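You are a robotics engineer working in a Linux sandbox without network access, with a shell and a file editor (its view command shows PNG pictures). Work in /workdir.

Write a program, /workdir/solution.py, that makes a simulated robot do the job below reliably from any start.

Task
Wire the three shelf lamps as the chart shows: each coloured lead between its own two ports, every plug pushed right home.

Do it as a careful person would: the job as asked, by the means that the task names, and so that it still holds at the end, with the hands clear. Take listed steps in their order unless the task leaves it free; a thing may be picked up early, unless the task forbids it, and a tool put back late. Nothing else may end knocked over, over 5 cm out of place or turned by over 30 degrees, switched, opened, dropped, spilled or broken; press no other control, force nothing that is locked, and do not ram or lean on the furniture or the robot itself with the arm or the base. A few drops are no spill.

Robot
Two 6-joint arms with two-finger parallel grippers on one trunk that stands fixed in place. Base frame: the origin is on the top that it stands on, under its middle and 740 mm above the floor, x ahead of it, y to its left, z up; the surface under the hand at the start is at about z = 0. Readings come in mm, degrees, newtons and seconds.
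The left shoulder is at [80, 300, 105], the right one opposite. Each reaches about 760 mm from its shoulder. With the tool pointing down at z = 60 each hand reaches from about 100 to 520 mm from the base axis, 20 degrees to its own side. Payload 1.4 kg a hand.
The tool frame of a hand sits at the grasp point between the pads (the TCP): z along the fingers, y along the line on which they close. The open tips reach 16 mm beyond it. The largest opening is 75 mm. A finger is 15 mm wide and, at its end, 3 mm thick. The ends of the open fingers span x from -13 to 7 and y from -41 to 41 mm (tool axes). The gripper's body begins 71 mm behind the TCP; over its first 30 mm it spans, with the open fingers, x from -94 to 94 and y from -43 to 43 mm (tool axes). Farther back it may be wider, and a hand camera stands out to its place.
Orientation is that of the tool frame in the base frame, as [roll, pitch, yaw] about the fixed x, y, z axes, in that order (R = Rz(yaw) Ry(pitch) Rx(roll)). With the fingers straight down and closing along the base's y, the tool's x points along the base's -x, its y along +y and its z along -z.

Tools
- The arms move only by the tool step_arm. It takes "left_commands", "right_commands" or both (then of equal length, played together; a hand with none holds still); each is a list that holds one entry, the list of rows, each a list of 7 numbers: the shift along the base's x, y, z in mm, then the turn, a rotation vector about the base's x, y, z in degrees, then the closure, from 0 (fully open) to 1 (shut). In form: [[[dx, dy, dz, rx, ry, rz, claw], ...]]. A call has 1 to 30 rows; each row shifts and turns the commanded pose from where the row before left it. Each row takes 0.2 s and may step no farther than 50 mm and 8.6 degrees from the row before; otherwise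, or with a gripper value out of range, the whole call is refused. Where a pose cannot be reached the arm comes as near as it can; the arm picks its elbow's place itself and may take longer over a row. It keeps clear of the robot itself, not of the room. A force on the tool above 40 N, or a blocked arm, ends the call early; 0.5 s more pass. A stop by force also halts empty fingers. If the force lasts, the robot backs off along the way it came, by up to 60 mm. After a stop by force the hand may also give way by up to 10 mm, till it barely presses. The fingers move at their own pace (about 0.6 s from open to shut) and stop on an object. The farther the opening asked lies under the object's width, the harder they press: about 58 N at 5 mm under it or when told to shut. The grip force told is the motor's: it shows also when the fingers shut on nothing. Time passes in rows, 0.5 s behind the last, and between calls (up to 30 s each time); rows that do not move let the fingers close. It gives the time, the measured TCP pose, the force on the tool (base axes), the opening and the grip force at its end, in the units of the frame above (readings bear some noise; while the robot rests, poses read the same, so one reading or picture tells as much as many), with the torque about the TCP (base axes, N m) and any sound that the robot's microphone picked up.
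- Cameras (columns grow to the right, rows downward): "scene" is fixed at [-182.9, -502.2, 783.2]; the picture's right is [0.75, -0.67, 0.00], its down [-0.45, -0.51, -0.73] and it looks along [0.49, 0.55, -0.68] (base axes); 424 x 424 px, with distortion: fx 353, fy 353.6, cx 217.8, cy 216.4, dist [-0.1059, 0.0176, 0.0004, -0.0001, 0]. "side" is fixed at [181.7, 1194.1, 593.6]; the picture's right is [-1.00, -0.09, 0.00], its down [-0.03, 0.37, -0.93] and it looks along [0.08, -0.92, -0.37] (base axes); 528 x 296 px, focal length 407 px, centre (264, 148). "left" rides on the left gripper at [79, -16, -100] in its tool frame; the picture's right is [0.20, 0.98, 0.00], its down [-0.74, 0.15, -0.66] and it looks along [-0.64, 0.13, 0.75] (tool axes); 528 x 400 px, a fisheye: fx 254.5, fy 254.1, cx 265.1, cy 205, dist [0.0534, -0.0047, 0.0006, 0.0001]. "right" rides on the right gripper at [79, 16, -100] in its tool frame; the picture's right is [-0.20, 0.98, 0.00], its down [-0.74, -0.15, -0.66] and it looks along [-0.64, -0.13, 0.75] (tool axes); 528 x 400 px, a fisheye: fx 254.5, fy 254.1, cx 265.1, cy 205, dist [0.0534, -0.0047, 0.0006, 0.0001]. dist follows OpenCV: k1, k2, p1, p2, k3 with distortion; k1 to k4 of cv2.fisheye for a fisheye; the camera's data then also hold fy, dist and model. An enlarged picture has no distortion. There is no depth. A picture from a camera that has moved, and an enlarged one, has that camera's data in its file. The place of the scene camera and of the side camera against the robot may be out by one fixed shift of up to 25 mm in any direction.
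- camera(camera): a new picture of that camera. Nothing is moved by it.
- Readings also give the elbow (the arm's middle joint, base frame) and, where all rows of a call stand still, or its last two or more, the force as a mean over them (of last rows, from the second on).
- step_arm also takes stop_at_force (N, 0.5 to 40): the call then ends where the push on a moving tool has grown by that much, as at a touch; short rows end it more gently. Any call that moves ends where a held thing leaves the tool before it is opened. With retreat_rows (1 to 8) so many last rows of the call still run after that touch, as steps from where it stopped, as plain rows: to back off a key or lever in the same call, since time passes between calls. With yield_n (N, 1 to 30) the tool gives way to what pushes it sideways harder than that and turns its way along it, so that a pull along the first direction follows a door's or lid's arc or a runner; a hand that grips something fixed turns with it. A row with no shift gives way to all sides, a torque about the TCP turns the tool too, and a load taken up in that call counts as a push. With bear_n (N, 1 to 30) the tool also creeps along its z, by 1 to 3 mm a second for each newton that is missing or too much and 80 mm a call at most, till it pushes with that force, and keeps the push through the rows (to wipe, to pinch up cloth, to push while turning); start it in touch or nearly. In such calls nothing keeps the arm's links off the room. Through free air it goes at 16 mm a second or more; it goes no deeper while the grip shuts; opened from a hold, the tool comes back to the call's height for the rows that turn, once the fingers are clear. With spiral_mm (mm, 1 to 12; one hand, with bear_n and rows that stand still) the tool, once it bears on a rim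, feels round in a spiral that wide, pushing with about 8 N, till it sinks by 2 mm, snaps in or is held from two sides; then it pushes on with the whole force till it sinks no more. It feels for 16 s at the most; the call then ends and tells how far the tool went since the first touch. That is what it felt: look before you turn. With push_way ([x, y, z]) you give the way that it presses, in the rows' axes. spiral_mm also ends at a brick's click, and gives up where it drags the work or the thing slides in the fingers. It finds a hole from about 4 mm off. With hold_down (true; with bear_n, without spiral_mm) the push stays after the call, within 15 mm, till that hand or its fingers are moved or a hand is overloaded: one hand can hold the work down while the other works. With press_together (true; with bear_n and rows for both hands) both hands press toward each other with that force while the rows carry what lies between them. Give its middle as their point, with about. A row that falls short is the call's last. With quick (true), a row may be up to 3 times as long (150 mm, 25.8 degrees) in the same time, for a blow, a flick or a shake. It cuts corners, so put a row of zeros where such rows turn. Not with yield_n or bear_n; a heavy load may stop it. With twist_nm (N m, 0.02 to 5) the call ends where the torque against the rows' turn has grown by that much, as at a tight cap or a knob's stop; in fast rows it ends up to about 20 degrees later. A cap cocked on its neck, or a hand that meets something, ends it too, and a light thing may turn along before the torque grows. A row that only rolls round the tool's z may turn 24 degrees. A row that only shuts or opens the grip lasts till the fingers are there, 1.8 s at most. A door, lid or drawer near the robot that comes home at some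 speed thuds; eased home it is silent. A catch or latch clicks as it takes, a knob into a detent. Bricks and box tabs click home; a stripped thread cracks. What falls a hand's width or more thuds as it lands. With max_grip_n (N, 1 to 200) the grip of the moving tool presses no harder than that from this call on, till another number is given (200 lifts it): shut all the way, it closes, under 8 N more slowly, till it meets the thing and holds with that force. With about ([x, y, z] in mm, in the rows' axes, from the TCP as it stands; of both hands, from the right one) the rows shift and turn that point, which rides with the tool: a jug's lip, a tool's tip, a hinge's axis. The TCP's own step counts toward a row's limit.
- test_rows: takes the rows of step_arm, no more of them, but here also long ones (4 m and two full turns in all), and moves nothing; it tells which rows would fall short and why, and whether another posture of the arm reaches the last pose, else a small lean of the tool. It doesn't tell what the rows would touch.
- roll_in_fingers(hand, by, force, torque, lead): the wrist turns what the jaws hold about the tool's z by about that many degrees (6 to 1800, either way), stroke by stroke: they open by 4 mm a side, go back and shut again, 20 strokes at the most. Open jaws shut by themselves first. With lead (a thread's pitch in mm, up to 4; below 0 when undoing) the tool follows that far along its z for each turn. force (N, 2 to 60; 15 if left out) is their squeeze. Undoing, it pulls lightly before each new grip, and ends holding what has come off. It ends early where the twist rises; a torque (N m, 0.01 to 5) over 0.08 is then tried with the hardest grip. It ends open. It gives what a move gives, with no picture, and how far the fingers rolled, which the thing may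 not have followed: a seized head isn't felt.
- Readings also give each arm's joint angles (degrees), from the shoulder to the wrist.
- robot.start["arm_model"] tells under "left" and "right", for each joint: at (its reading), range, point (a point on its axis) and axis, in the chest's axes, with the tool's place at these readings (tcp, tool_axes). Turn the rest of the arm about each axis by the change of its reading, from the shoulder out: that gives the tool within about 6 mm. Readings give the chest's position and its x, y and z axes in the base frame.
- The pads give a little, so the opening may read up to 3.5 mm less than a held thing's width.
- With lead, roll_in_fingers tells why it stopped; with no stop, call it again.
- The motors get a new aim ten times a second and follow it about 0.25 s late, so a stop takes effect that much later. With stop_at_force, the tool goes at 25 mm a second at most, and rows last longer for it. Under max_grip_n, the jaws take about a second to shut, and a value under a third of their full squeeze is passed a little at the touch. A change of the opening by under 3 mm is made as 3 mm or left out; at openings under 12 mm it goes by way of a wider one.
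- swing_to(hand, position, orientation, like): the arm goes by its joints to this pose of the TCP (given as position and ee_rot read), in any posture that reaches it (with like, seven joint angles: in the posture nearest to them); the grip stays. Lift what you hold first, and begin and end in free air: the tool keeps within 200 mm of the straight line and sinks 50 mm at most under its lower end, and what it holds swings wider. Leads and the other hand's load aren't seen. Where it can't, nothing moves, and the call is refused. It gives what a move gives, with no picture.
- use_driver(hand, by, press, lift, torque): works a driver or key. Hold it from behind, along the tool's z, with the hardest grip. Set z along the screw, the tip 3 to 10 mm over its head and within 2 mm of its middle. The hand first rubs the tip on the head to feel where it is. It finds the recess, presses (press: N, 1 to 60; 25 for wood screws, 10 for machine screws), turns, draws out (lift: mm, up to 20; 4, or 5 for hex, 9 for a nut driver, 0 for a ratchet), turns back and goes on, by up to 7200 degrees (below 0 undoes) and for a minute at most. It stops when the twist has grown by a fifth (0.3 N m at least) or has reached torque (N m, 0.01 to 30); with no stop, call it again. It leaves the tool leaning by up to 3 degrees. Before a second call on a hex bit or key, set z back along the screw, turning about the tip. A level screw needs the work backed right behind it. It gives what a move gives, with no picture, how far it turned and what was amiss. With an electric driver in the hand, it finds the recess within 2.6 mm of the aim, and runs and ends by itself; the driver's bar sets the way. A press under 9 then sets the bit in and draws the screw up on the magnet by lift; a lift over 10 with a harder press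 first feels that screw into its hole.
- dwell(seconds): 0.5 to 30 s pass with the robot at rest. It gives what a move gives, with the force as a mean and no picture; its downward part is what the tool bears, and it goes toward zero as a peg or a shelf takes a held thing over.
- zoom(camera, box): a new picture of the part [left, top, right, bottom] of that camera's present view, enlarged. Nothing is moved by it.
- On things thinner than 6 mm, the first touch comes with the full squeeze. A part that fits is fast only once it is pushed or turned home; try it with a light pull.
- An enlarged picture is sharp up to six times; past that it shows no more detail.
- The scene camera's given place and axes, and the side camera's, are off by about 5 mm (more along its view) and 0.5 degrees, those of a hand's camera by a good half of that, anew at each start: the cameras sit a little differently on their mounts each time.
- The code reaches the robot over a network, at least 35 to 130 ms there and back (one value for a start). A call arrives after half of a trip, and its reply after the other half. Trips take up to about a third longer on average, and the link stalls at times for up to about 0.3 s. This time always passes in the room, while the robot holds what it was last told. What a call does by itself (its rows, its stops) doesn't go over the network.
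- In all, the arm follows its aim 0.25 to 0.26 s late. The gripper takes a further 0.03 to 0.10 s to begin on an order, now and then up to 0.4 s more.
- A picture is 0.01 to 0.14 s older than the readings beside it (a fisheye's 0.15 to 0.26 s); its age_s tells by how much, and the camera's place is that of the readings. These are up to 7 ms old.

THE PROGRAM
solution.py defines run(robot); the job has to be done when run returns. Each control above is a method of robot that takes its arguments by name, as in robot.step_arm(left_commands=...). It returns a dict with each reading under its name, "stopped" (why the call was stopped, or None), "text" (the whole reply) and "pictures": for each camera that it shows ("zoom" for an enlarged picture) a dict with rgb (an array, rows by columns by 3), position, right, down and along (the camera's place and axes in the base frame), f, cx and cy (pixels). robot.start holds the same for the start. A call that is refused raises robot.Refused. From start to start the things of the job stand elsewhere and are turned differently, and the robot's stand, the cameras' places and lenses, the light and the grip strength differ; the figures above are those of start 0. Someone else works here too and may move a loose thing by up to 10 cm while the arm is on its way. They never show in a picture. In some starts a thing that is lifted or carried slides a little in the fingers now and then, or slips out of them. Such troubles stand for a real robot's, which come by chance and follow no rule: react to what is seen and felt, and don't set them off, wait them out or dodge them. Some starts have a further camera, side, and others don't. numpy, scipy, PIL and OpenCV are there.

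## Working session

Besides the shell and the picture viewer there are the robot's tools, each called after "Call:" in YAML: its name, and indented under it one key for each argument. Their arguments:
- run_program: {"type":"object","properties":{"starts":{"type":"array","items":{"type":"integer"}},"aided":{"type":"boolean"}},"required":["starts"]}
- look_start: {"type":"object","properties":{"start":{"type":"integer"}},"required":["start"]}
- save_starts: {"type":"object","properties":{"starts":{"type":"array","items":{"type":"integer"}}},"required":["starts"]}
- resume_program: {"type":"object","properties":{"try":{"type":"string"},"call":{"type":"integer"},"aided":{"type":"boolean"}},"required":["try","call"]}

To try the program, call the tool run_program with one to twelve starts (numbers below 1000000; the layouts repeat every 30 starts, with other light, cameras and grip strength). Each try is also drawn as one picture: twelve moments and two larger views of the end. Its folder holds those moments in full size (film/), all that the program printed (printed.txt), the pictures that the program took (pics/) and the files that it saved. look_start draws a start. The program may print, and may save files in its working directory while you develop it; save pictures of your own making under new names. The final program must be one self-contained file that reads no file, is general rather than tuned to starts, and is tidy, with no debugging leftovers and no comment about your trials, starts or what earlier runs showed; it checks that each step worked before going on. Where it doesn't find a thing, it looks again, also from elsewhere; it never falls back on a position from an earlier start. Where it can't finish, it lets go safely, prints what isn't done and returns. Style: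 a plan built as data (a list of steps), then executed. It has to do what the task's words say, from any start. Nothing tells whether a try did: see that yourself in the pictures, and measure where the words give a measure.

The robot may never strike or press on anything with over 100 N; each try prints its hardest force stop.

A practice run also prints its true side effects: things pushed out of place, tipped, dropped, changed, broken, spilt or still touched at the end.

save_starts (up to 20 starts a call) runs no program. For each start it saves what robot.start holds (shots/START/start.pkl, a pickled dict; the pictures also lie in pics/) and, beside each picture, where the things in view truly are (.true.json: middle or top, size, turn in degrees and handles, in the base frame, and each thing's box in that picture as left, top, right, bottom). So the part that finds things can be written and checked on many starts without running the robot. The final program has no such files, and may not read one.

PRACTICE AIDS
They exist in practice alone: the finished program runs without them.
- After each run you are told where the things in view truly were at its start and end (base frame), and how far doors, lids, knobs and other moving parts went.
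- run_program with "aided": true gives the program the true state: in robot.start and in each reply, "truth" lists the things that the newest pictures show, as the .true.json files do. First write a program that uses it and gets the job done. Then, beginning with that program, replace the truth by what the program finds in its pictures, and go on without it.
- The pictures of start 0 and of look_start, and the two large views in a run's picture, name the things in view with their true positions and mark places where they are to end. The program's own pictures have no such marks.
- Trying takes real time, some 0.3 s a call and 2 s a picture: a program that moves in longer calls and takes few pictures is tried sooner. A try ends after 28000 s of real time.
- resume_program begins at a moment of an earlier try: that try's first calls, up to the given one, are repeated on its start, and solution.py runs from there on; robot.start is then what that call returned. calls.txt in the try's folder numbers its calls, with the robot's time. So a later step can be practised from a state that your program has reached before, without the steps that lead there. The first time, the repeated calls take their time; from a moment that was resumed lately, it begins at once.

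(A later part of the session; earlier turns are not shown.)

View /workdir/dev/v.png

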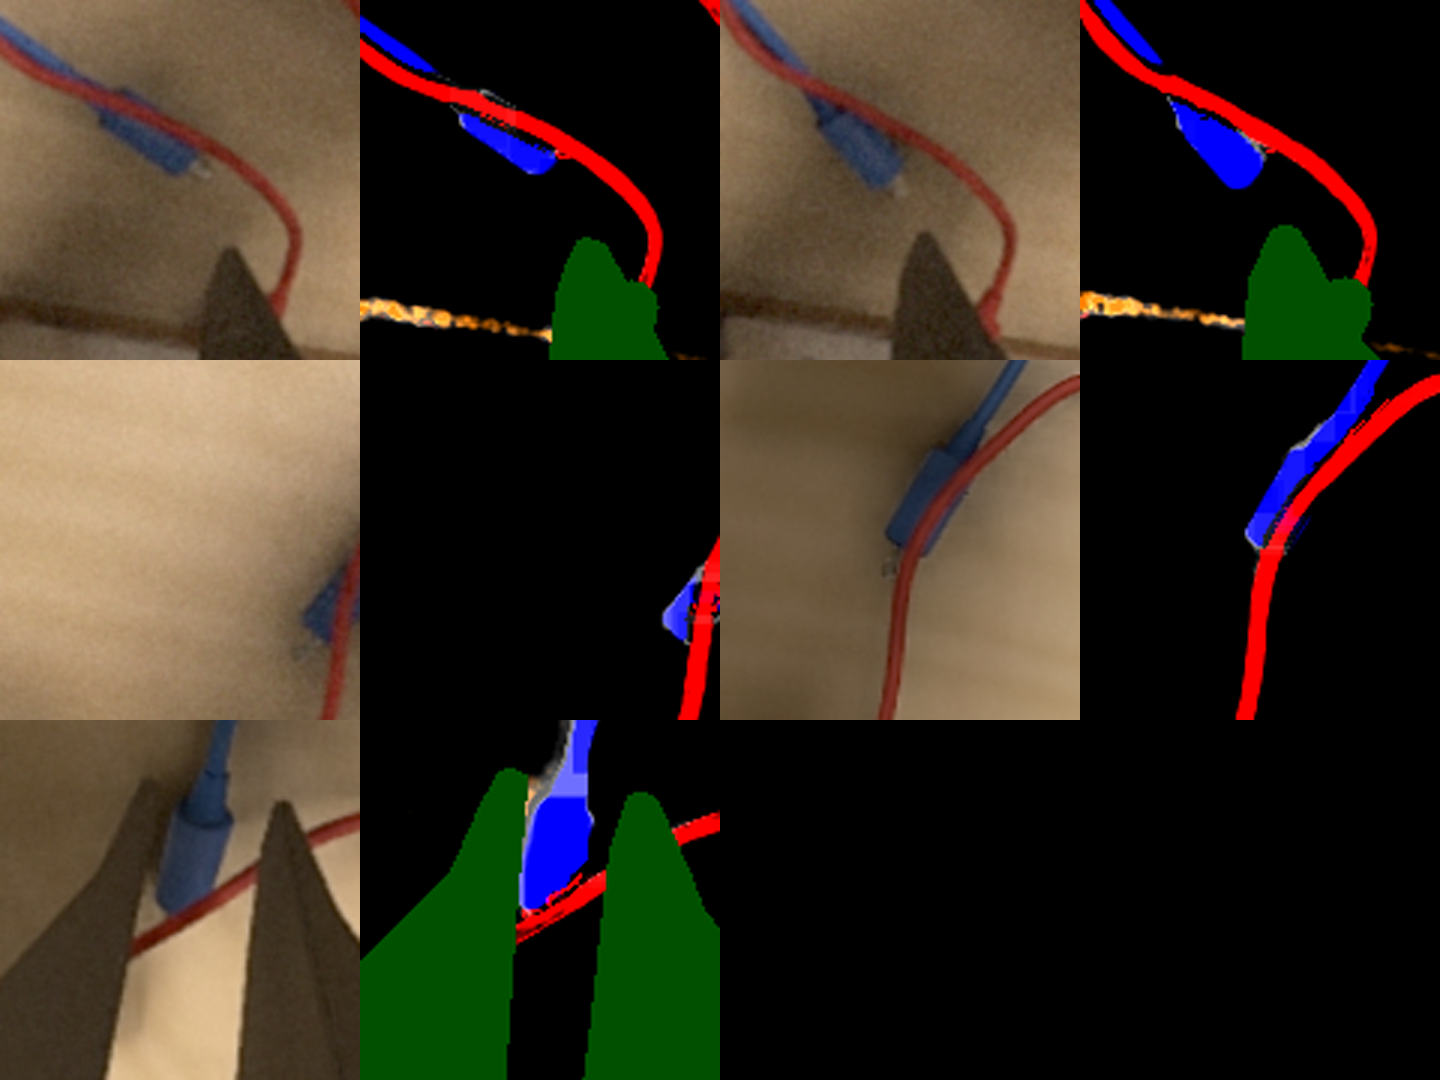

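```bash
cd /workdir/dev; cat ev.py; cat evs.py
```

```text
import sys,glob,pickle,re,importlib,numpy as np
from multiprocessing import Pool
sys.path.insert(0,'/workdir/dev')
from lay import BY
M=importlib.import_module(sys.argv[1])
def one(f):
    p=pickle.load(open(f,'rb')); v=M.View(p,p['frame']); v.hidden=p['hidden'].astype(np.float32)
    s=int(re.search(r'start(\d+)',f).group(1)); by=BY[s%30]
    t=p['truth']; t=t['things'] if isinstance(t,dict) else t
    T=[(o['name'].split()[0],np.array(o['centre'])-[440.5,by,0],o.get('turn',o.get('yaw',0))+90) for o in t if 'plug' in o['name']]
    P=[q for q in M.find_plugs(v,M.colour_maps(v,M.table_tint(v)),M.COLOURS) if q.score>.62]
    out=[]
    for c,m,h in T:
        if m[2]>10: continue
        fr=M.lying(m,h); pts=M.carry(fr,[(-32,0,0),(32,0,0),(0,9,0),(0,-9,0),(0,0,0)])
        if v.shows(v.project(pts)).all() and v.scale(m)>1.0:
            q=[q for q in P if q.colour==c and M.distance(q.middle,m)<12]
            out.append((f,c,'hit' if q else 'miss',q[0].score if q else 0,m[:2].round(), abs(M.wrapped(M.heading_of(q[0].frame)-h)) if q else 0))
    for q in P:
        if not any(c==q.colour and M.distance(q.middle,m)<22 and m[2]<14 for c,m,h in T): out.append((f,q.colour,'false',q.score,q.middle[:2].round(),0))
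    return out
if __name__=='__main__':
    fs=[]
    for log in sorted(glob.glob(f'/workdir/runs/{sys.argv[2]}/log.txt')):
        L=open(log).read().split('\n'); g=[log[:-7]+a.split()[-1]+'.pkl' for a,b in zip(L,L[1:]) if ' seen' in b and ' pic ' in a]
        fs+=g[::max(1,len(g)//int(sys.argv[3]))]
    R=sum(Pool(2).map(one,fs),[]); pickle.dump(R,open('ev.pkl','wb'))
    from collections import Counter
    print(len(fs),sorted(Counter((c,k) for f,c,k,*_ in R).items()))
    for r in R:
        if r[2]!='hit' and len(sys.argv)>4: print(r[0].split('runs/')[1],*r[1:3],round(r[3],2),r[4])
from u import *
R=pickle.load(open('ev.pkl','rb')); ims=[];names=[];seen=set()
for f,c,k,s,m,_ in R:
    key=(f.split('/')[-2],c,tuple((m/20).round()))
    if k=='hit' or key in seen: continue
    seen.add(key); v=ld('',f); u=v.project(np.r_[m,6.5]); M=np.float32([[3,0,120-3*u[0]],[0,3,120-3*u[1]]])
    for i in (bgr(v),mapim(v,colour_maps(v,table_tint(v)))): ims.append(cv2.warpAffine(i,M,(240,240))); names.append(f.split('start')[1][:-4]+c[:3]+k[0])
show(ims[:30],6,.85,names[:30])
```

```bash
cd /workdir && ls && wc -l src/*.py && cat dev/mk.sh && cat src/a_base.py
```

```text
dev
pics
runs
shots
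solution.py
src
src_v1
src_v2
src_v3
start0
  193 src/a_base.py
  128 src/b_board.py
   32 src/bb_chart.py
   56 src/c_hand.py
  329 src/d_plug.py
  245 src/e_arm.py
   78 src/f_room.py
  651 src/h_job.py
   49 src/i_plan.py
 1761 total
cd /workdir; cat $(LC_ALL=C ls src/*.py) > dev/all.py
grep -v '#dbg$' dev/all.py > dev/S.py
if [ "$1" = final ]; then cp dev/S.py solution.py; elif [ "$1" = dbg ]; then cat dev/all.py dev/dbg.py $2 > solution.py; fi
"""Wire the three shelf lamps as the chart shows.

Units are mm, degrees and newtons. Poses are 4 x 4 matrices in the board's frame: the origin lies
on the table under the splitter's IN port, x points into the boxes, y to the left and z up.
"""
from collections import Counter, namedtuple
from contextlib import suppress
from itertools import combinations, islice, permutations, product

import cv2
import numpy as np
from scipy.optimize import linear_sum_assignment
from scipy.spatial.transform import Rotation

X, Y, Z = np.eye(3)


class Trouble(Exception):
    """A step did not work out."""


class Hidden(Trouble):
    """A plug is nowhere to be seen."""


class Stopped(Trouble):
    """A move ended before its last row."""

    def __init__(self, why, text):
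        super().__init__(why)
        self.text = text


class Short(Stopped):
    """A move ended where the arm can reach no farther."""


# ---------------------------------------------------------------- geometry

def unit(v):
    return v / (np.linalg.norm(v, axis=-1, keepdims=True) + 1e-12)


def turn(vector):
    return cv2.Rodrigues(np.radians(np.asarray(vector, float)))[0]


def turn_of(matrix):
    return Rotation.from_matrix(matrix).as_rotvec(degrees=True)


def pose(place=(0, 0, 0), axes=np.eye(3)):
    result = np.eye(4)
    result[:3, :3], result[:3, 3] = axes, place
    return result


def inverse(frame):
    return pose(-frame[:3, 3] @ frame[:3, :3], frame[:3, :3].T)


def carry(frame, points):
    return np.asarray(points, float) @ frame[:3, :3].T + frame[:3, 3]


def twist(step):
    """The pose that a shift and a rotation vector, six numbers in all, stand for."""
    return pose(step[:3], turn(step[3:]))


def twist_of(frame):
    return np.r_[frame[:3, 3], turn_of(frame[:3, :3])]


def shifted(frame, by):
    return pose(frame[:3, 3] + by, frame[:3, :3])


def blend(a, b, share):
    axes = turn(share * turn_of(b[:3, :3] @ a[:3, :3].T)) @ a[:3, :3]
    return pose(a[:3, 3] + share * (b[:3, 3] - a[:3, 3]), axes)


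def squared_up(axes):
    u, _, v = np.linalg.svd(axes)
    return u @ v


def heading_of(frame):
    return np.degrees(np.arctan2(frame[1, 0], frame[0, 0]))


def distance(a, b):
    return np.linalg.norm(a[:2] - b[:2])


def bell(value, width):
    return np.exp(-0.5 * (value / width) ** 2)


def wrapped(angle):
    return (angle + 180) % 360 - 180


def solve(errors, x, spread, outlier=None, rounds=4):
    """Least squares with a prior of zero mean on x. Gives x and its information matrix."""
    x, prior = np.array(x, float), np.diag(1 / np.square(spread, dtype=float))
    for _ in range(rounds):
        e = errors(x)
        slope = np.stack([(errors(x + step) - e) / 1e-3 for step in np.eye(len(x)) * 1e-3], 1)
        weight = np.ones(len(e)) if outlier is None else 1 / (1 + (e / outlier) ** 2)
        information = slope.T @ (slope * weight[:, None]) + prior
        x -= np.linalg.solve(information, slope.T @ (weight * e) + prior @ x)
    return x, information


# ---------------------------------------------------------------- pictures

class View:
    """A picture with its lens. `frame` is the camera's pose: x right, y down, z along the view."""

    def __init__(self, picture, frame=None):
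        self.rgb = picture["rgb"].astype(np.float32)
        self.focal = np.array([picture["f"], picture.get("fy", picture["f"])])
        self.centre = np.array([picture["cx"], picture["cy"]]) - 0.5
        self.fisheye = picture["dist"] if picture.get("model") == "fisheye" else None
        self.size = np.array(self.rgb.shape[1::-1])
        self.frame = frame
        self.grey = cv2.GaussianBlur(self.rgb.mean(2), (0, 0), 0.5)
        self.root = cv2.GaussianBlur(np.sqrt(self.rgb + 4), (0, 0), 0.8)
        self.hidden = np.zeros(self.rgb.shape[:2], np.float32)
        if self.fisheye is not None:
            columns, rows = np.meshgrid(*map(np.arange, self.size))
            self.hidden[np.hypot(columns - self.centre[0], rows - self.centre[1]) > 256] = 1

    def project(self, points, frame=None):
        frame = self.frame if frame is None else frame
        ray = (points - frame[:3, 3]) @ frame[:3, :3]
        if self.fisheye is None:
            flat = ray[..., :2] / np.maximum(ray[..., 2:], 1e-3)
        else:
            out = np.hypot(ray[..., 0], ray[..., 1]) + 1e-9
            angle = np.arctan2(out, ray[..., 2])
            angle = angle * np.polyval([*self.fisheye[::-1], 1], angle ** 2)
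            flat = ray[..., :2] * (angle / out)[..., None]
        return flat * self.focal + self.centre

    def sample(self, image, pixels, outside=None):
        grid = np.clip(pixels, -9, 9999).astype(np.float32).reshape(-1, pixels.shape[-2], 2)
        border = cv2.BORDER_REPLICATE if outside is None else cv2.BORDER_CONSTANT
        values = cv2.remap(image, grid, None, cv2.INTER_LINEAR, borderMode=border,
                           borderValue=outside or 0)
        return values.reshape(pixels.shape[:-1] + image.shape[2:])

    def shows(self, pixels):
        return self.sample(self.hidden, pixels, outside=1) < 0.01

    def scale(self, points, frame=None):
        """Pixels to a millimetre at these points."""
        frame = self.frame if frame is None else frame
        ray = points - frame[:3, 3]
        depth = ray @ frame[:3, 2] if self.fisheye is None else np.linalg.norm(ray, axis=-1)
        return self.focal[0] / np.maximum(depth, 10)

    def normals(self, points, along, outward, frame=None):
        """The pixels of outline points and the outline's outward directions in the picture."""
        pixels = self.project(points, frame)
        across = unit(self.project(points + 0.1 * along, frame) - pixels)[:, ::-1] * [1, -1]
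        side = ((self.project(points + 0.1 * outward, frame) - pixels) * across).sum(1)
        return pixels, across * np.sign(side)[:, None]

    def edges(self, image, pixels, across, reach):
        """The nearest strong edges along these directions, and their strengths.

        In a grey image only rises count, in a colour image any change.
        """
        steps = np.arange(-np.ceil(reach) - 1.5, np.ceil(reach) + 1.6, 0.5)
        lines = pixels[:, None] + steps[:, None] * across[:, None]
        along = (across[:, ::-1] * [1, -1])[:, None]
        profile = sum(self.sample(image, lines + k * along) for k in (-1.5, -0.5, 0.5, 1.5)) / 4
        rise, steps = profile[:, 2:] - profile[:, :-2], steps[1:-1]
        rise = np.linalg.norm(rise, axis=2) if rise.ndim == 3 else rise
        peak = (rise[:, 1:-1] >= rise[:, :-2]) & (rise[:, 1:-1] >= rise[:, 2:])
        best = (peak * rise[:, 1:-1] * np.exp(-0.5 * (steps[1:-1] / reach) ** 2)).argmax(1)
        each = np.arange(len(best))
        before, at, after = (rise[each, best + k] for k in range(3))
        offset = steps[best + 1] + 0.5 * summit(before, at, after)
        return pixels + offset[:, None] * across, at * peak[each, best]


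def summit(before, at, after):
    """Where the parabola through three evenly spaced values peaks."""
    return np.clip(0.5 * (before - after) / (before - 2 * at + after - 1e-9), -1, 1)
```

```bash
cd /workdir && cat src/h_job.py
```

```text
# ---------------------------------------------------------------- ways to take a plug

LEANS = (35, 41, 28, 47, 22)        # forward leans of the tool with which a plug can be put in
OPEN = 28.0
HOME = 0.6                          # a plug that stands out by more than this is pressed again
# The forces of each press, how far it rocks the plug, and how deep that must have got for the next one.
PRESSES = (((11, 14, 17, 20, 22, 24), 0, -6.5), ((8, 15, 20, 22, *[25] * 14), 5, -2.5),
           ((8, 14, 20, 25, 28, 30, 32), 0, 0))
# `along` is where the pads take the plug behind its front face, `tips` their height over the table.
Pinch = namedtuple("Pinch", "along gap tips")
Grasp = namedtuple("Grasp", "arm lean backward direct")
PINCHES = {Pinch(along, gap, tips): abs(along - 16) / 3 + 1.5 * (gap < OPEN) + 5 * (tips > 3)
           for along in (16, 19, 13, 22, 10, 7) for gap in (OPEN, 20) for tips in (2.5, 5.3)}
PLAIN = min(PINCHES, key=PINCHES.get)


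def best_pinch(low, high):
    """The pinch that keeps the fingers best off the cables around a plug, or None if none does."""
    x, y = AROUND[..., 0], np.abs(AROUND[..., 1])
    costs = {}
    for pinch, cost in PINCHES.items():
        fingers = (np.abs(x + pinch.along + 1) < 9) & (y < pinch.gap / 2 + 4)
        under, on_top = (low & fingers).sum(), (low & fingers & (y < 4)).any()
        costs[pinch] = cost + under * (0.5 if pinch.tips < 3 or on_top else 0.01) + 0.5 * (high & fingers).sum()
    pinch = min(costs, key=costs.get)
    note("  pinch", pinch, round(costs[pinch], 1))  #dbg
    return pinch if costs[pinch] < 20 else None


def grasp_pose(frame, grasp, pinch):
    """The tool's pose that has the ends of its pads on a plug that lies in this frame."""
    heading = heading_of(frame) + 180 * grasp.backward
    tool = leaning((0, 0, 0), heading, grasp.lean)
    corners = carry(tool, FINGER_OUTLINE[1:3])
    lowest = corners[corners[:, 2].argmin()]
    touch = lowest + turn(Z * heading) @ X * np.sign(grasp.lean) * 2 if grasp.lean else corners.mean(0)
    place = carry(frame, -X * pinch.along) - touch
    return shifted(tool, [*place[:2], frame[2, 3] - AXIS_Z + pinch.tips - lowest[2]])


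# ---------------------------------------------------------------- the job

class Job:
    def __init__(self, robot):
        self.robot = robot
        self.arms = [Arm(robot, side) for side in ("left", "right")]
        self.active = None
        self.table = {}             # the table's tint in each camera
        self.wiring = {}            # port: the colour that the chart asks for
        self.seated = set()         # ports that have their plug
        self.checked = set()        # ports whose plug was seen to be home since a lead was last touched
        self.sightings = []         # loose plugs
        self.last_seen = {}         # colour: where a loose plug was before it went out of sight
        self.carried = None         # the colour in the hand
        self.failures, self.pressed = Counter(), Counter()

    def ends(self, colour):
        """The two ports of a lead, the left one first."""
        return [port for port in PORTS if self.wiring[port] == colour]

    def tied(self):
        return {self.wiring[port] for port in self.seated}

    # ---- moving about

    def go(self, arm, goal, gap=None, height=75):
        """Take an arm to a pose. Only one arm is out at a time."""
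        if self.active not in (None, arm):
            self.park()
        self.active, arm.bias = arm, np.clip(arm.bias, -0.6, 0.6)
        path = route(arm, goal, self.seated, height)
        arm.play(arm.led(path) + path[-1:], gap)

    def park(self):
        arm = self.active
        if arm is not None:
            self.go(arm, arm.own_side((265, 330, 125), 0, 8), height=110)
        self.active = None

    def hover(self, arm, tool, gap):
        """Bring the open fingers over a grasp, and take a picture from there."""
        above = shifted(tool, Z * 25)
        self.go(arm, above, gap, 85)
        if np.linalg.norm(arm.tool()[:3, 3] - above[:3, 3]) > 7:
            arm.settle(above, 4)
        self.observe(arm)

    def descend(self, arm, tool, height=18):
        arm.move(shifted(tool, Z * height), 8)
        if height > 3:
            arm.move(shifted(tool, Z * 3), 6)
        with suppress(Short):
            arm.settle(tool)
        note("  down", arm.tool()[:3, 3] - tool[:3, 3])  #dbg
        if np.abs(arm.tool()[:3, 3] - tool[:3, 3]).max() > 6:
            raise Trouble("the fingers did not get down to the lead")

    def let_go(self, arm):
        arm.held = self.carried = None
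        arm.grip(OPEN - 4)
        tool = arm.tool()
        arm.move(shifted(tool, [-6 if tool[0, 3] > -60 else 0, 0, 40]), 15)

    def nearest_arms(self, *places):
        def stretch(arm):
            shoulder = carry(arm.base(), arm.chain.points[0])
            return max(distance(place, shoulder) for place in places) - 80 * (arm is self.active)
        return sorted(self.arms, key=stretch)

    def first_in_reach(self, choices, gap):
        """Go to the first of these arms and poses that can be reached. Gives the arm, or None."""
        for arm, tool in choices:
            if stance(arm, tool, gap, self.seated, 10) is not None:
                self.go(arm, tool, gap, 100)
                return arm
        return None

    # ---- seeing

    def masked(self, view):
        """Leave the seated plugs out of a picture."""
        for port in self.seated:
            ends = port_place(port) - X * np.array([[3], [BODY + 6]])
            if ((ends - view.frame[:3, 3]) @ view.frame[:3, 2] > 20).all():
                a, b = np.clip(view.project(ends), -3000, 3000).astype(int).tolist()
                cv2.line(view.hidden, a, b, 1, max(1, int(15 * view.scale(ends).max())))
        return view

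    def observe(self, arm, spread=(4, 4, 4, 1, 1, 1), reaches=(8, 5, 3, 2)):
        """Take a picture, and put the arm's idea of its own place right by the board in it."""
        view = self.masked(arm.look())
        fix = fit_board(view, view.frame, [port for port in PORTS if port not in self.seated], reaches, spread)
        view.fixed = fix is not None and fix.share > 0.5
        note("  fix", fix and twist_of(inverse(view.frame) @ fix.frame), fix and round(fix.share, 2), fix and len(fix.ports))  #dbg
        if view.fixed:
            arm.learn(fix, arm.joints)
            view.frame = arm.tool() @ arm.mount
        keep(view, "w", arm)  #dbg
        return view

    def close_up(self, arm, place, width):
        view = arm.zoom(place, width)
        view.maps = colour_maps(view, self.table[arm.side])
        return view

    def scan(self, arm):
        """Note the loose plugs in a new picture from above. Gives the picture."""
        view = self.observe(arm)
        self.table[arm.side] = table_tint(view)
        view.maps = colour_maps(view, self.table[arm.side])
        view.plugs = [plug for plug in find_plugs(view, view.maps, COLOURS) if plug.score > 0.62]
        for old in list(self.sightings):
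            around = carry(old.frame, [(20, 0, 0), (-55, 0, 0), (-13, 20, 0), (-13, -20, 0)])
            if any(plug.colour == old.colour and distance(plug.middle, old.middle) < 30 for plug in view.plugs):
                self.sightings.remove(old)
            elif view.shows(view.project(around)).all() and view.scale(old.middle) > 0.9:
                self.sightings.remove(old)
                self.last_seen[old.colour] = old.middle
        self.sightings = view.plugs + self.sightings
        note("  seen", *[f"{p.colour[:3]}{p.frame[:2, 3]}{heading_of(p.frame):.0f}/{p.score:.2f}" for p in view.plugs])  #dbg
        return view

    def loose(self, colour):
        """The likeliest sightings of this colour, no more than there can be."""
        plugs = sorted((plug for plug in self.sightings if plug.colour == colour), key=lambda plug: plug.score < 0.75)
        return plugs[:sum(port not in self.seated for port in self.ends(colour))]

    def look_down_on(self, spot):
        """Bring a camera as steeply over a spot as it gets, and scan. Gives None if none gets there."""
        choices = []
        for rank, arm in enumerate(self.nearest_arms(spot)):
            out = spot - carry(arm.base(), arm.chain.points[0])
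            for heading, (lean, beyond) in product((0, np.degrees(np.arctan2(out[1], out[0]))), (
                    (-14, 5), (-7, 15), (0, 28), (0, 55), (0, 90), (8, 100), (18, 150))):
                tool = leaning((0, 0, 100), heading, lean)
                place = spot - turn(Z * heading) @ X * beyond - (tool @ arm.mount)[:3, 3]
                tool = shifted(tool, [min(place[0], -35), place[1], 0])
                choices.append((distance((tool @ arm.mount)[:3, 3], spot) + 40 * rank + 0.3 * abs(heading), arm, tool))
        arm = self.first_in_reach((choice[1:] for choice in sorted(choices, key=lambda choice: choice[0])), 60)
        return arm and self.scan(arm)

    # ---- first steps

    def find_board(self, arm):
        """Learn where the board stands and how the camera sits on the hand."""
        for place in (None, (350, 260, 130), (350, 130, 130), (330, 380, 150)):
            if place is not None:
                self.go(arm, arm.own_side(place, 0, 10), 75)
            view, joints = arm.look(4), arm.joints
            fix = search_board(view)
            note(arm.side, "board", fix and fix.frame[:3, 3], fix and round(fix.share, 2))  #dbg
            if fix is not None and fix.share > 0.6:
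                arm.stand = shifted(arm.stand, (fix.frame - view.frame)[:3, 3] * [1, 1, 0])
                break
        else:
            raise Trouble(f"the {arm.side} camera does not find the board")
        fits = []
        for place in ((250, 300, 125), (250, 200, 140), (280, 400, 140)):
            self.go(arm, arm.own_side(place, 0, 0), 75)
            fits.append(fit_mount(View(self.robot.camera(camera=arm.side)["pictures"][arm.side]), camera_mount(arm.side)))
            note(arm.side, "mount", twist_of(inverse(camera_mount(arm.side)) @ fits[-1][0]), fits[-1][1])  #dbg
            if fits[-1][1] > 0.7:
                break
        arm.mount = max(fits, key=lambda fit: fit[1])[0]
        arm.learn(fix, joints)

    def survey(self, arm):
        """Learn the arm's own errors from views of the board, and look for the plugs on its side."""
        fixed = 0
        for place, heading, lean in (((320, 240, 90), -20, 30), ((330, 110, 70), 25, 35),
                                     ((330, 200, 100), 0, 20), ((320, 300, 80), 0, 35)):
            if fixed < 2:
                self.go(arm, arm.own_side(place, heading, lean), 60)
                fixed += self.observe(arm, (8, 8, 8, 2, 2, 2), (14, 10, 6, 4, 3, 2)).fixed
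        if fixed < 2:
            raise Trouble(f"the {arm.side} camera has lost the board")
        for place in ((270, 60, 125), (270, 310, 125)):
            self.go(arm, arm.own_side(place, 0, 3))
            self.scan(arm)
        note(arm.side, "errors", arm.errors)  #dbg

    def read_chart(self):
        readings = Counter()
        for place, heading, lean in (((360, 125, 190), -20, 80), ((370, 60, 180), -20, 85), ((380, 180, 190), -35, 85)):
            for arm in sorted(self.arms, key=lambda arm: arm is not self.active):
                self.go(arm, arm.own_side(place, heading, lean), 75)
                view = arm.zoom(CHART_FOOT + 150 * CHART_UP, 620)
                keep(view, "z", arm)  #dbg
                readings += chart_readings(view)
                note("  chart", [(" ".join(c[:3] for c in k), n) for k, n in readings.most_common(2)])  #dbg
                for colours, count in readings.most_common(1):
                    if count >= 15 and count > 0.8 * readings.total():
                        self.wiring = dict(zip(PORTS, colours))
                        return
        raise Trouble("the chart could not be read")

    # ---- in which order

    def clash(self, first, later):
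        """What speaks against wiring the first of these leads while the later one still lies loose.

        Its plugs should not lie among the other's cables, and its hoop should not come to lie on the
        other's plugs, nor round them, least of all if the two leads belong far apart.
        """
        ours, theirs = ([PORTS[port] for port in self.ends(colour)] for colour in (first, later))
        apart = ramp(max(ours[1] - theirs[0], theirs[1] - ours[0]), 30, 120)
        depths = np.array([hoop_depth(self.ends(first), plug.middle) for plug in self.loose(later)])
        cost = 2 * bell(depths, 25).sum() + (0, 1 + 6 * apart, 0.3 + 3 * apart)[(depths > 0).sum()]
        for plug, other in product(self.loose(first), self.loose(later)):
            back, side, _ = carry(inverse(other.frame), plug.middle)
            cost += 1.5 * (-230 < back < 0) * bell(side, 18)
        setbacks = [sum(self.failures[port] for port in self.ends(colour)) for colour in (first, later)]
        return cost + 1.5 * max(0, setbacks[0] - setbacks[1]) + 3 * (later in self.tied())

    def open_ports(self):
        """The ports that still want a plug, lead by lead. The plug that is ahead on a lead's way goes first."""
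        wanted = [port for port in PORTS if port not in self.seated]
        colours = list(dict.fromkeys(self.wiring[port] for port in wanted))
        clashes = {pair: self.clash(*pair) for pair in permutations(colours, 2)}
        ports = []
        for colour in min(permutations(colours), key=lambda order: sum(clashes[pair] for pair in combinations(order, 2))):
            ends = [port for port in self.ends(colour) if port in wanted]
            leftward = sum(PORTS[port] - plug.middle[1] for port, plug in product(ends, self.loose(colour))) > 0
            ports += ends if leftward else ends[::-1]
        return ports

    # ---- taking a plug

    def inspect(self, plug):
        """Look at a plug from close above. Gives it as it lies now and the cables around it, or None."""
        view = self.look_down_on(plug.middle)
        if view is None:
            return None
        plug = min((other for other in view.plugs if other.colour == plug.colour and distance(other.middle, plug.middle) < 30),
                   key=lambda other: distance(other.middle, plug.middle), default=plug)
        close = self.close_up(self.active, plug.middle, 100)
        frame, score = refind_plug(close, plug.frame, plug.colour)
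        cables = cables_around(close, frame, plug.colour, self.tied())
        keep(close, "t", self.active, plug=frame, guess=plug.frame, colour=plug.colour, cables=cables, tied=self.tied(), table=self.table[self.active.side])  #dbg
        note("  top", frame[:2, 3], round(heading_of(frame)), round(score, 2), cables[0].sum(), cables[1].sum())  #dbg
        if score > 0.55:
            plug.frame = frame
            return plug, cables
        self.sightings = [other for other in self.sightings if other is not plug]
        self.last_seen[plug.colour] = plug.middle
        return None
< truncated lines 289-369 >
..., 0]
        for drawn in (first, first + 25):
            if drawn:
                note("  draw out", drawn)  #dbg
                with suppress(Short):
                    arm.move(shifted(down, back * drawn + Z * 3), 8)
            low = shifted(down, (arm.tool() - down)[:3, 3] * [1, 1, 0] + Z * 3)
            arm.move(shifted(low, Z * 32), 12)
            view = self.measure_hold(arm)
            if not cable_on_top(view, arm.tool() @ arm.held, self.carried, self.tied()) or anyway and drawn > first:
                return
            note("  cable on top")  #dbg
            with suppress(Short):
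                arm.move(low, 10)
        raise Trouble(f"another cable lies over the {self.carried} plug")

    def measure_hold(self, arm):
        """Put right how the plug sits in the fingers, where it may have slid. Gives the picture."""
        if arm.opening < 8:
            raise Trouble(f"the {self.carried} plug slipped out")
        guess = arm.tool() @ arm.held
        view, best = self.close_up(arm, middle_of(guess), 55), 0.5
        for slide, sink, tilt in ((0, 0, 0), (-5, 0, 0), (5, 0, 0), (0, -3, 0), (0, 0, 10), (0, 0, -10)):
            start = guess @ pose((slide - BODY / 2, 0, sink), turn(Y * tilt)) @ pose(X * BODY / 2)
            frame, share = fit_plug(view, start, self.carried, (2, 0.5, 2, 0.01, 3, 1.2))
            share -= 0.01 * np.linalg.norm(twist_of(inverse(guess) @ frame))
            if share > best:
                arm.held, best = inverse(arm.tool()) @ frame, share + 0.1
            if best > 0.75:
                break
        keep(view, "h", arm, plug=arm.tool() @ arm.held, guess=guess, colour=self.carried, table=self.table[arm.side])  #dbg
        note("  hold", twist_of(inverse(guess) @ arm.tool() @ arm.held), round(best - 0.1, 2))  #dbg
        return view

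    # ---- putting it down

    def lay_aside(self, arm, port):
        """Lay the held plug on a free spot from which it can be taken straight to its port."""
        colour, goal, here = self.carried, port_place(port), (arm.tool() @ arm.held)[:3, 3]
        anchors = [port_place(end) for end in self.ends(colour) if end in self.seated]
        hoops = [self.ends(other) for other in self.tied() - {colour}]

        def cost(frame):
            middle = middle_of(frame)
            crowd = sum(bell(distance(middle, plug.middle), 35) for plug in self.sightings)
            crowd += sum(bell(hoop_depth(ends, middle), 25) for ends in hoops)
            return 0.3 * distance(middle, goal) + 0.3 * distance(middle, here) + abs(heading_of(frame)) + 150 * crowd

        frames = [lying((x, y), heading) for x in (-100, -130, -165, -200) for y in np.arange(-300, 301, 30) + goal[1]
                  for heading in range(-150, 181, 30) if all(distance(np.array([x, y]), end) < 290 for end in anchors)]
        choice = None
        for frame in sorted(frames, key=cost)[:500]:
            tool = shifted(frame, Z * 2) @ inverse(arm.held)
            joints = arm.joints_for(tool)
            if joints is not None and not arm.chain.cramped(joints) and all(
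                    stance(arm, shifted(tool, Z * up), OPEN, self.seated, 6) is not None for up in (0, 70)):
                direct = any(grasp.direct for grasp in islice(self.grasps(frame, PLAIN, port), 1))
                choice = (frame, tool) if direct or choice is None else choice
                if direct:
                    break
        if choice is None:
            raise Trouble(f"there is no place for the {colour} plug")
        frame, tool = choice
        note("  lay", frame[:2, 3], round(heading_of(frame)))  #dbg
        self.go(arm, shifted(tool, Z * 20), height=85)
        arm.move(shifted(tool, Z * 2), 5)
        self.let_go(arm)
        self.sightings.insert(0, Plug(colour, frame, 1))

    def drag(self, colour, spot):
        """Pull a plug that can't be taken out into the open by its own cable."""
        pinch = Pinch(0, 20, 0.5)
        anchors = [port_place(end) for end in self.ends(colour) if end in self.seated]
        for behind in (50, 110, 0):
            view = self.look_down_on(spot - behind * X)
            for frame, shift in pulls(view, colour, spot, self.tied())[:60] if view else ():
                place = frame[:3, 3]
                if any(distance(place + shift, end) > max(distance(place, end) + 15, 340 - distance(place, spot))
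                       for end in anchors):
                    continue
                for arm, lean, backward in product(self.nearest_arms(place), (0, 20), (False, True)):
                    tool = grasp_pose(frame, Grasp(arm, lean, backward, False), pinch)
                    if all(stance(arm, shifted(tool, by + Z * up), OPEN, self.seated) is not None
                           for by in (0 * shift, shift) for up in (0, 70)):
                        note("  drag", place[:2], round(heading_of(frame)), shift)  #dbg
                        self.hover(arm, tool, pinch.gap)
                        self.descend(arm, tool)
                        arm.grip(0)
                        note("  shut", arm.opening)  #dbg
                        if arm.opening < 0.5:
                            raise Trouble(f"the fingers missed the {colour} cable")
                        arm.move(shifted(tool, shift + Z * 4), 8)
                        self.let_go(arm)
                        self.last_seen[colour] = spot + shift
                        return
        raise Trouble(f"the {colour} lead has no free stretch")

    # ---- putting it in

    def line_up(self, arm, port, offset):
        """Run the plug's tip up to the hole until it gets there in line. Gives the joints and their lead."""
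        goal = seated_frame(port, -BARREL - 3) @ pose(offset) @ inverse(arm.held)
        end, start = (arm.joints_for(shifted(goal, -back * X), arm.joints) for back in (0, 12))
        if end is None or start is None:
            raise Trouble(f"the {arm.side} arm can't reach {port}")
        way = np.where(end >= start, 1.0, -1.0)
        start = end - way * np.maximum(np.abs(end - start), 0.7)
        lead = 0.8 * way * FRICTION
        for run_up in range(6):
            arm.play([start + lead - 1.6 * way * FRICTION] * 3 + list(np.linspace(start, end, 7) + lead))
            miss = carry(arm.tool() @ arm.held, X * BARREL) - port_place(port) - offset
            note("  line", miss)  #dbg
            if np.hypot(*miss[1:]) < 0.8 + 0.15 * run_up and abs(miss[0] + 3) < 2.5:
                break
            lead += (0.75 if run_up == 0 else 0.5) * np.clip(end - arm.joints, -2, 2)
        return end, lead

    def press(self, arm, home, lead, forces, rock=0):
        """Press the held plug in with these forces, rocking it by so many degrees, and ease off.

        Gives whether it snapped.
        """
        slopes, text = arm.chain.slopes(home, carry(arm.held, X * BARREL / 2))[1], ""
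        tilts = [turn(X * 45 * k) @ Y * rock * (1 < k < len(forces) - 1) for k in range(len(forces))]
        try:
            text += arm.play([home + lead + arm.strain(home, X * force)
                              + np.linalg.solve(slopes, np.r_[0, 0, 0, tilt @ arm.base()[:3, :3]])
                              for force, tilt in zip(forces, tilts)])
            arm.play([home + arm.strain(home, X * force) for force in (18, 12, 6, 2, 0)])
        except Stopped as stop:
            text += stop.text
        note("  pressed", (arm.tool() @ arm.held)[:3, 3], "snap" in text, rock, max(forces))  #dbg
        return "snap" in text

    def push_in(self, arm, port, offset):
        """One try at the hole. Gives whether the plug snapped home."""
        end, lead = self.line_up(arm, port, offset)
        home = arm.joints_for(seated_frame(port, -2) @ pose(offset) @ inverse(arm.held), end)
        if home is None:
            raise Trouble(f"the {arm.side} arm can't reach {port}")
        snapped = "snap" in arm.play(list(np.linspace(end, home, 8)[1:] + lead) + [
            home + lead / 2 + arm.strain(home, X * force) for force in np.linspace(1, 8, 6)])
        note("  touch", (arm.tool() @ arm.held)[:3, 3] - port_place(port))  #dbg
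        for forces, rock, entered in PRESSES:
            snapped |= self.press(arm, home, lead / 2, forces, rock)
            if snapped or (arm.tool() @ arm.held)[0, 3] < entered:
                break
        return snapped

    def insert(self, arm, port):
        """Carry the held plug to its port, close along the board where the hoops are low, and put it in.

        Gives False if it has come to sit in the fingers so that the hand can't do that.
        """
        tool = arm.tool()
        ahead = shifted(tool, [max(0, -80 - tool[0, 3]), 0, 90 - tool[2, 3]])
        if any(hoop_depth(self.ends(other), tool[:3, 3]) > -30 for other in self.tied() - {self.carried}):
            if stance(arm, ahead, OPEN, self.seated, 10) is not None:
                self.go(arm, ahead, height=90)
        front = seated_frame(port, -BARREL - 14)
        self.go(arm, front @ inverse(arm.held), height=90)
        for offset in np.array(((0, 0, 0), (0, 0, 0), (0, 0, -2), (0, 0, 2), (0, 2, 0), (0, -2, 0)), float):
            arm.bias = np.zeros(6)
            arm.move(front @ inverse(arm.held), 6)
            self.observe(arm)
            self.measure_hold(arm)
            if not self.fits(arm, arm.held, port, 1):
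                return False
            if self.push_in(arm, port, offset):
                self.seated.add(port)
                self.let_go(arm)
                return True
        raise Trouble(f"the {self.carried} plug did not go into {port}")

    def connect(self, port):
        """Put a plug of the chart's colour into this port."""
        colour, drag_first = self.wiring[port], self.failures[port] % 2 == 0 and self.failures[port] > 0
        self.checked.clear()
        for _ in range(5):
            try:
                plug, cables = self.locate(port)
            except Hidden:
                self.drag(colour, self.last_seen.get(colour, port_place(port) - 60 * X))
                continue
            pinch = best_pinch(*cables)
            grasp = pinch and next(self.grasps(plug.frame, pinch, port), None)
            note("  grasp", grasp and (grasp.arm.side, grasp[1:]))  #dbg
            if grasp is None or drag_first:
                drag_first = False
                self.drag(colour, plug.middle)
                continue
            self.take(plug, grasp, pinch)
            self.lift_clear(grasp.arm, cables, anyway=self.failures[port] > 0)
            if grasp.direct and self.fits(grasp.arm, grasp.arm.held, port) and self.insert(grasp.arm, port):
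                return
            self.lay_aside(grasp.arm, port)
        raise Trouble(f"the {colour} plug could not be taken")

    # ---- checking

    def overlook(self, port, elsewhere):
        """Bring a camera over a port, in line with the face of its box. Gives the arm."""
        def flaw(choice):
            arm, tool = choice
            camera = tool @ arm.mount
            across, down, along = carry(inverse(camera), port_place(port))
            ray = port_place(port) - camera[:3, 3]
            unseen = not (-0.7 * along < down < -0.08 * along and abs(across) < 0.5 * along)
            stay = 3 * (arm is self.active) + 5 * (tool is here)
            return 100 * unseen + 60 * abs(unit(ray)[0]) + np.linalg.norm(ray) / 20 - stay

        here = self.active and self.active.tool()
        choices = [(arm, leaning(np.array([x, PORTS[port], z]) + turn(Z * heading) @ X * ahead, heading, lean))
                   for arm, x, z, heading, lean, ahead in product(
                       self.arms, (-40, -25, -10, 15), (105, 130, 160), (90, -90, 60, -60), (0, 15, 30), (25, -25))]
        if elsewhere:
            choices = [(arm, tool) for arm, tool in choices if np.linalg.norm((tool - here)[:3, 3]) > 40]
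        elif self.active and flaw((self.active, here)) < 12:
            return self.active
        arm = self.first_in_reach(sorted(choices, key=flaw), 20)
        if arm is None:
            raise Trouble(f"no camera gets over {port}")
        self.observe(arm)
        return arm

    def check(self, port):
        """See that the plug is in this port and right home, and press it again if it stands out."""
        colour = self.wiring[port]
        for elsewhere in (False, True):
            arm = self.overlook(port, elsewhere)
            view = self.close_up(arm, port_place(port) - 15 * X, 75)
            keep(view, "s", arm, port=port, colour=colour, table=self.table[arm.side])  #dbg
            out = stand_out(view, port, colour)
            note("  check", port, out if out is None else round(out, 2), np.round(view.fit[1:], 2).tolist(), view.frame[:3, 3] - port_place(port), true_depth(port))  #dbg
            if out is not None:
                break
        else:
            self.seated.discard(port)
            self.last_seen[colour] = port_place(port) - 80 * X
            raise Trouble(f"the {colour} plug has come out of {port}")
        if out < (2 * HOME if self.pressed[port] else HOME):
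            self.checked.add(port)
        else:
            self.pressed[port] += 1
            self.press_again(port, out)

    def press_again(self, port, out):
        frame, pinch = seated_frame(port, -out), Pinch(17, 24, 2.5)
        for arm, lean in product(self.nearest_arms(frame[:3, 3]), LEANS):
            grasp = Grasp(arm, lean, False, True)
            tool = grasp_pose(frame, grasp, pinch)
            if all(stance(arm, shifted(tool, by), pinch.gap, self.seated - {port}) is not None for by in (X * out, Z * 45)):
                self.checked.clear()
                self.hover(arm, tool, pinch.gap)
                self.pinch_plug(grasp, pinch, frame, self.wiring[port])
                home = arm.joints_for(shifted(arm.tool(), X * max(0, out - 2)), arm.joints)
                self.press(arm, arm.joints if home is None else home, 0, (2, 5, 8, 11, 14, 17, 20, 23, 26, 28, 29))
                return self.let_go(arm)
        raise Trouble(f"no hand gets to the plug in {port}")

    # ---- after trouble

    def recover(self):
        """Lay down what is carried, and lift the hand clear."""
        arm = self.active
        if arm is None:
            return
        try:
            if self.carried is not None:
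                plug = arm.tool() @ arm.held
                self.last_seen[self.carried] = middle_of(plug)
                if arm.opening > 3 and plug[2, 3] > AXIS_Z + 8:
                    back = X * min(0, -90 - plug[0, 3])
                    arm.move(shifted(arm.tool(), back), 10)
                    self.last_seen[self.carried] += back
                    arm.move(shifted(arm.tool(), Z * max(AXIS_Z + 5 - plug[2, 3], 22 - arm.tool()[2, 3])), 8)
        except Trouble as trouble:
            print(trouble)
        try:
            if arm.tool()[2, 3] < 70 or arm.gap < 10:
                self.let_go(arm)
        except Trouble as trouble:
            print(trouble)
```

```bash
cd /workdir && sed -n 285,372p src/h_job.py; cat src/i_plan.py
```

```text
            return plug, cables
        self.sightings = [other for other in self.sightings if other is not plug]
        self.last_seen[plug.colour] = plug.middle
        return None

    def locate(self, port):
        """A loose plug for this port, freshly seen from close above, and the cables around it.

        The left plug is kept for the left port, so that the lead gets no loop.
        """
        colour, missed = self.wiring[port], []
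        side = (1 if port == self.ends(colour)[0] else -1) * (1 if self.failures[port] % 4 < 3 else -1)
        grid = [np.array([x, y, 0.]) for x in (-120, -240) for y in range(-450, 451, 150)]
        for _ in range(len(grid) + 4):
            known = [plug for plug in self.loose(colour) if sum(distance(plug.middle, old) < 15 for old in missed) < 2]
            if known:
                plug = max(known, key=lambda plug: side * plug.middle[1])
                if found := self.inspect(plug):
                    return found
                missed.append(plug.middle)
            elif grid:
                grid.sort(key=lambda spot: distance(spot, self.last_seen.get(colour, port_place(port))))
                self.look_down_on(grid.pop(0))
        raise Hidden(f"no loose {colour} plug was found")

    def fits(self, arm, held, port, room=2, margin=2, bend=0):
        """Whether this arm, with its elbow bent so far, can put a plug that it holds like this into the port."""
        stances = (stance(arm, seated_frame(port, depth) @ inverse(held), OPEN, self.seated, room, margin)
                   for depth in (0, -30))
        return all(joints is not None and joints[2] > bend for joints in stances)

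    def grasps(self, frame, pinch, port):
        """The ways to take a plug that lies like this, those that lead straight to the port first."""
        arms = self.nearest_arms(frame[:3, 3], port_place(port))
        direct = [(Grasp(arm, lean, False, True), bend) for bend in (55, 40) for leans in (LEANS[:3], LEANS[3:])
                  for arm in arms for lean in leans]
        others = [(Grasp(arm, lean, backward, False), 0) for arm in arms for lean in (20, 0, 35, -20, -35)
                  for backward in (False, True)]
        for grasp, bend in direct + others:
            tool = grasp_pose(frame, grasp, pinch)
            if (not grasp.direct or self.fits(grasp.arm, inverse(tool) @ frame, port, 4, 8, bend)) and all(
                    stance(grasp.arm, shifted(tool, Z * up), pinch.gap, self.seated) is not None for up in (0, 70)):
                yield grasp

    def pinch_plug(self, grasp, pinch, frame, colour):
        """Bring the open fingers down round a plug, shut them, and note how it sits there."""
        arm = grasp.arm
        for again in (False, True):
            self.descend(arm, grasp_pose(frame, grasp, pinch), 3 if again else 18)
            view = arm.zoom(middle_of(frame), 55)
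            closer, share = fit_plug(view, frame, colour, (3, 3, 1, 0.01, 1.5, 5))
            keep(view, "g", arm, plug=closer, guess=frame, colour=colour)  #dbg
            note("  between", twist_of(inverse(frame) @ closer), round(share, 2))  #dbg
            frame = closer if share > 0.5 else frame
            off = carry(inverse(frame), arm.tool()[:3, 3]) - carry(inverse(frame), grasp_pose(frame, grasp, pinch)[:3, 3])
            if abs(off[0]) < 3.5 or share < 0.7:
                break
        held = inverse(arm.tool()) @ frame
        along, across = unit(held[:3, 0] * [1, 0, 1]), np.sign(held[1, 1]) * Y
        arm.held = pose(held[:3, 3] * [1, 0, 1], np.column_stack([along, across, np.cross(along, across)]))
        arm.grip(0)
        note("  shut", arm.opening)  #dbg
        if not 9 < arm.opening < 12.8:
            raise Trouble(f"the fingers did not shut on the {colour} plug alone")

    def take(self, plug, grasp, pinch):
        arm, frame = grasp.arm, plug.frame
        self.hover(arm, grasp_pose(frame, grasp, pinch), pinch.gap)
        view = self.close_up(arm, middle_of(frame), 70)
        seen, score = refind_plug(view, frame, plug.colour)
        keep(view, "v", arm, plug=seen, guess=frame, colour=plug.colour, table=self.table[arm.side])  #dbg
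        note("  hover", twist_of(inverse(frame) @ seen), round(score, 2))  #dbg
        if score < 0.35:
            raise Trouble(f"the {plug.colour} plug is no longer there")
        frame = blend(frame, seen, 0.7) if score > 0.6 else frame
        self.pinch_plug(grasp, pinch, frame, plug.colour)
        self.carried = plug.colour
        self.sightings = [old for old in self.sightings if old.colour != plug.colour or distance(old.middle, plug.middle) > 25]

    def lift_clear(self, arm, cables, anyway):
        """Lift the held plug, first drawing it back from under any cable that lies over its front."""
        x, y = AROUND[..., 0], AROUND[..., 1]
        over = x[np.any(cables, 0) & (np.abs(y) < 5) & (x > carry(inverse(arm.held), 16 * Z)[0]) & (x < BARREL + 5)]
        first = BARREL + 6 - over.min() if len(over) > 8 else 0
        down, back = arm.tool(), -(arm.tool() @ arm.held)[:3, 0] * [1, 1, 0]
        for drawn in (first, first + 25):
            if drawn:
                note("  draw out", drawn)  #dbg


# ---------------------------------------------------------------- the plan

TRIES, TIME_LIMIT = 8, 4000
Step = namedtuple("Step", "name subject action arguments")


def preparation(job):
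    steps = []
    for arm in job.arms:
        steps += [Step(f"find the board with the {arm.side} hand", arm.side, job.find_board, [arm]),
                  Step(f"look over the {arm.side} side", arm.side, job.survey, [arm])]
    return steps + [Step("read the chart", "chart", job.read_chart, [])]


def wiring_plan(job):
    """The steps that are left: plugs to put in, then a look at every plug that has not had one since."""
    ports = [port for port in job.open_ports() if job.failures[port] < TRIES]
    steps = [Step(f"put a {job.wiring[port]} plug into {port}", port, job.connect, [port]) for port in ports]
    order = list(PORTS)[::1 if job.active is job.arms[0] else -1]
    return steps or [Step(f"check {port}", port, job.check, [port]) for port in order
                     if port in job.seated - job.checked and job.failures[port] < TRIES and job.pressed[port] < 4]


def execute(job, steps):
    """Carry out steps until one fails. Gives whether all of them worked."""
    for step in steps:
        note("==", step.name)  #dbg
        try:
            step.action(*step.arguments)
        except (Trouble, job.robot.Refused) as trouble:
            note("!!", trouble)  #dbg
            print(f"Could not {step.name}: {trouble}.")
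            job.failures[step.subject] += 1
            job.recover()
            return False
    return True


def run(robot):
    job = Job(robot)
    if all(any(execute(job, [step]) for _ in range(3)) for step in preparation(job)):
        while (steps := wiring_plan(job)) and max(arm.time for arm in job.arms) < TIME_LIMIT:
            note("plan", *[step.subject for step in steps])  #dbg
            execute(job, steps)
    any(execute(job, [Step("take the hands away", "hands", job.park, [])]) for _ in range(3))
    left = [port for port in PORTS if port not in job.checked]
    print("Not done: " + ", ".join(left) + "." if left else "All ten plugs are in their ports and right home.")
```

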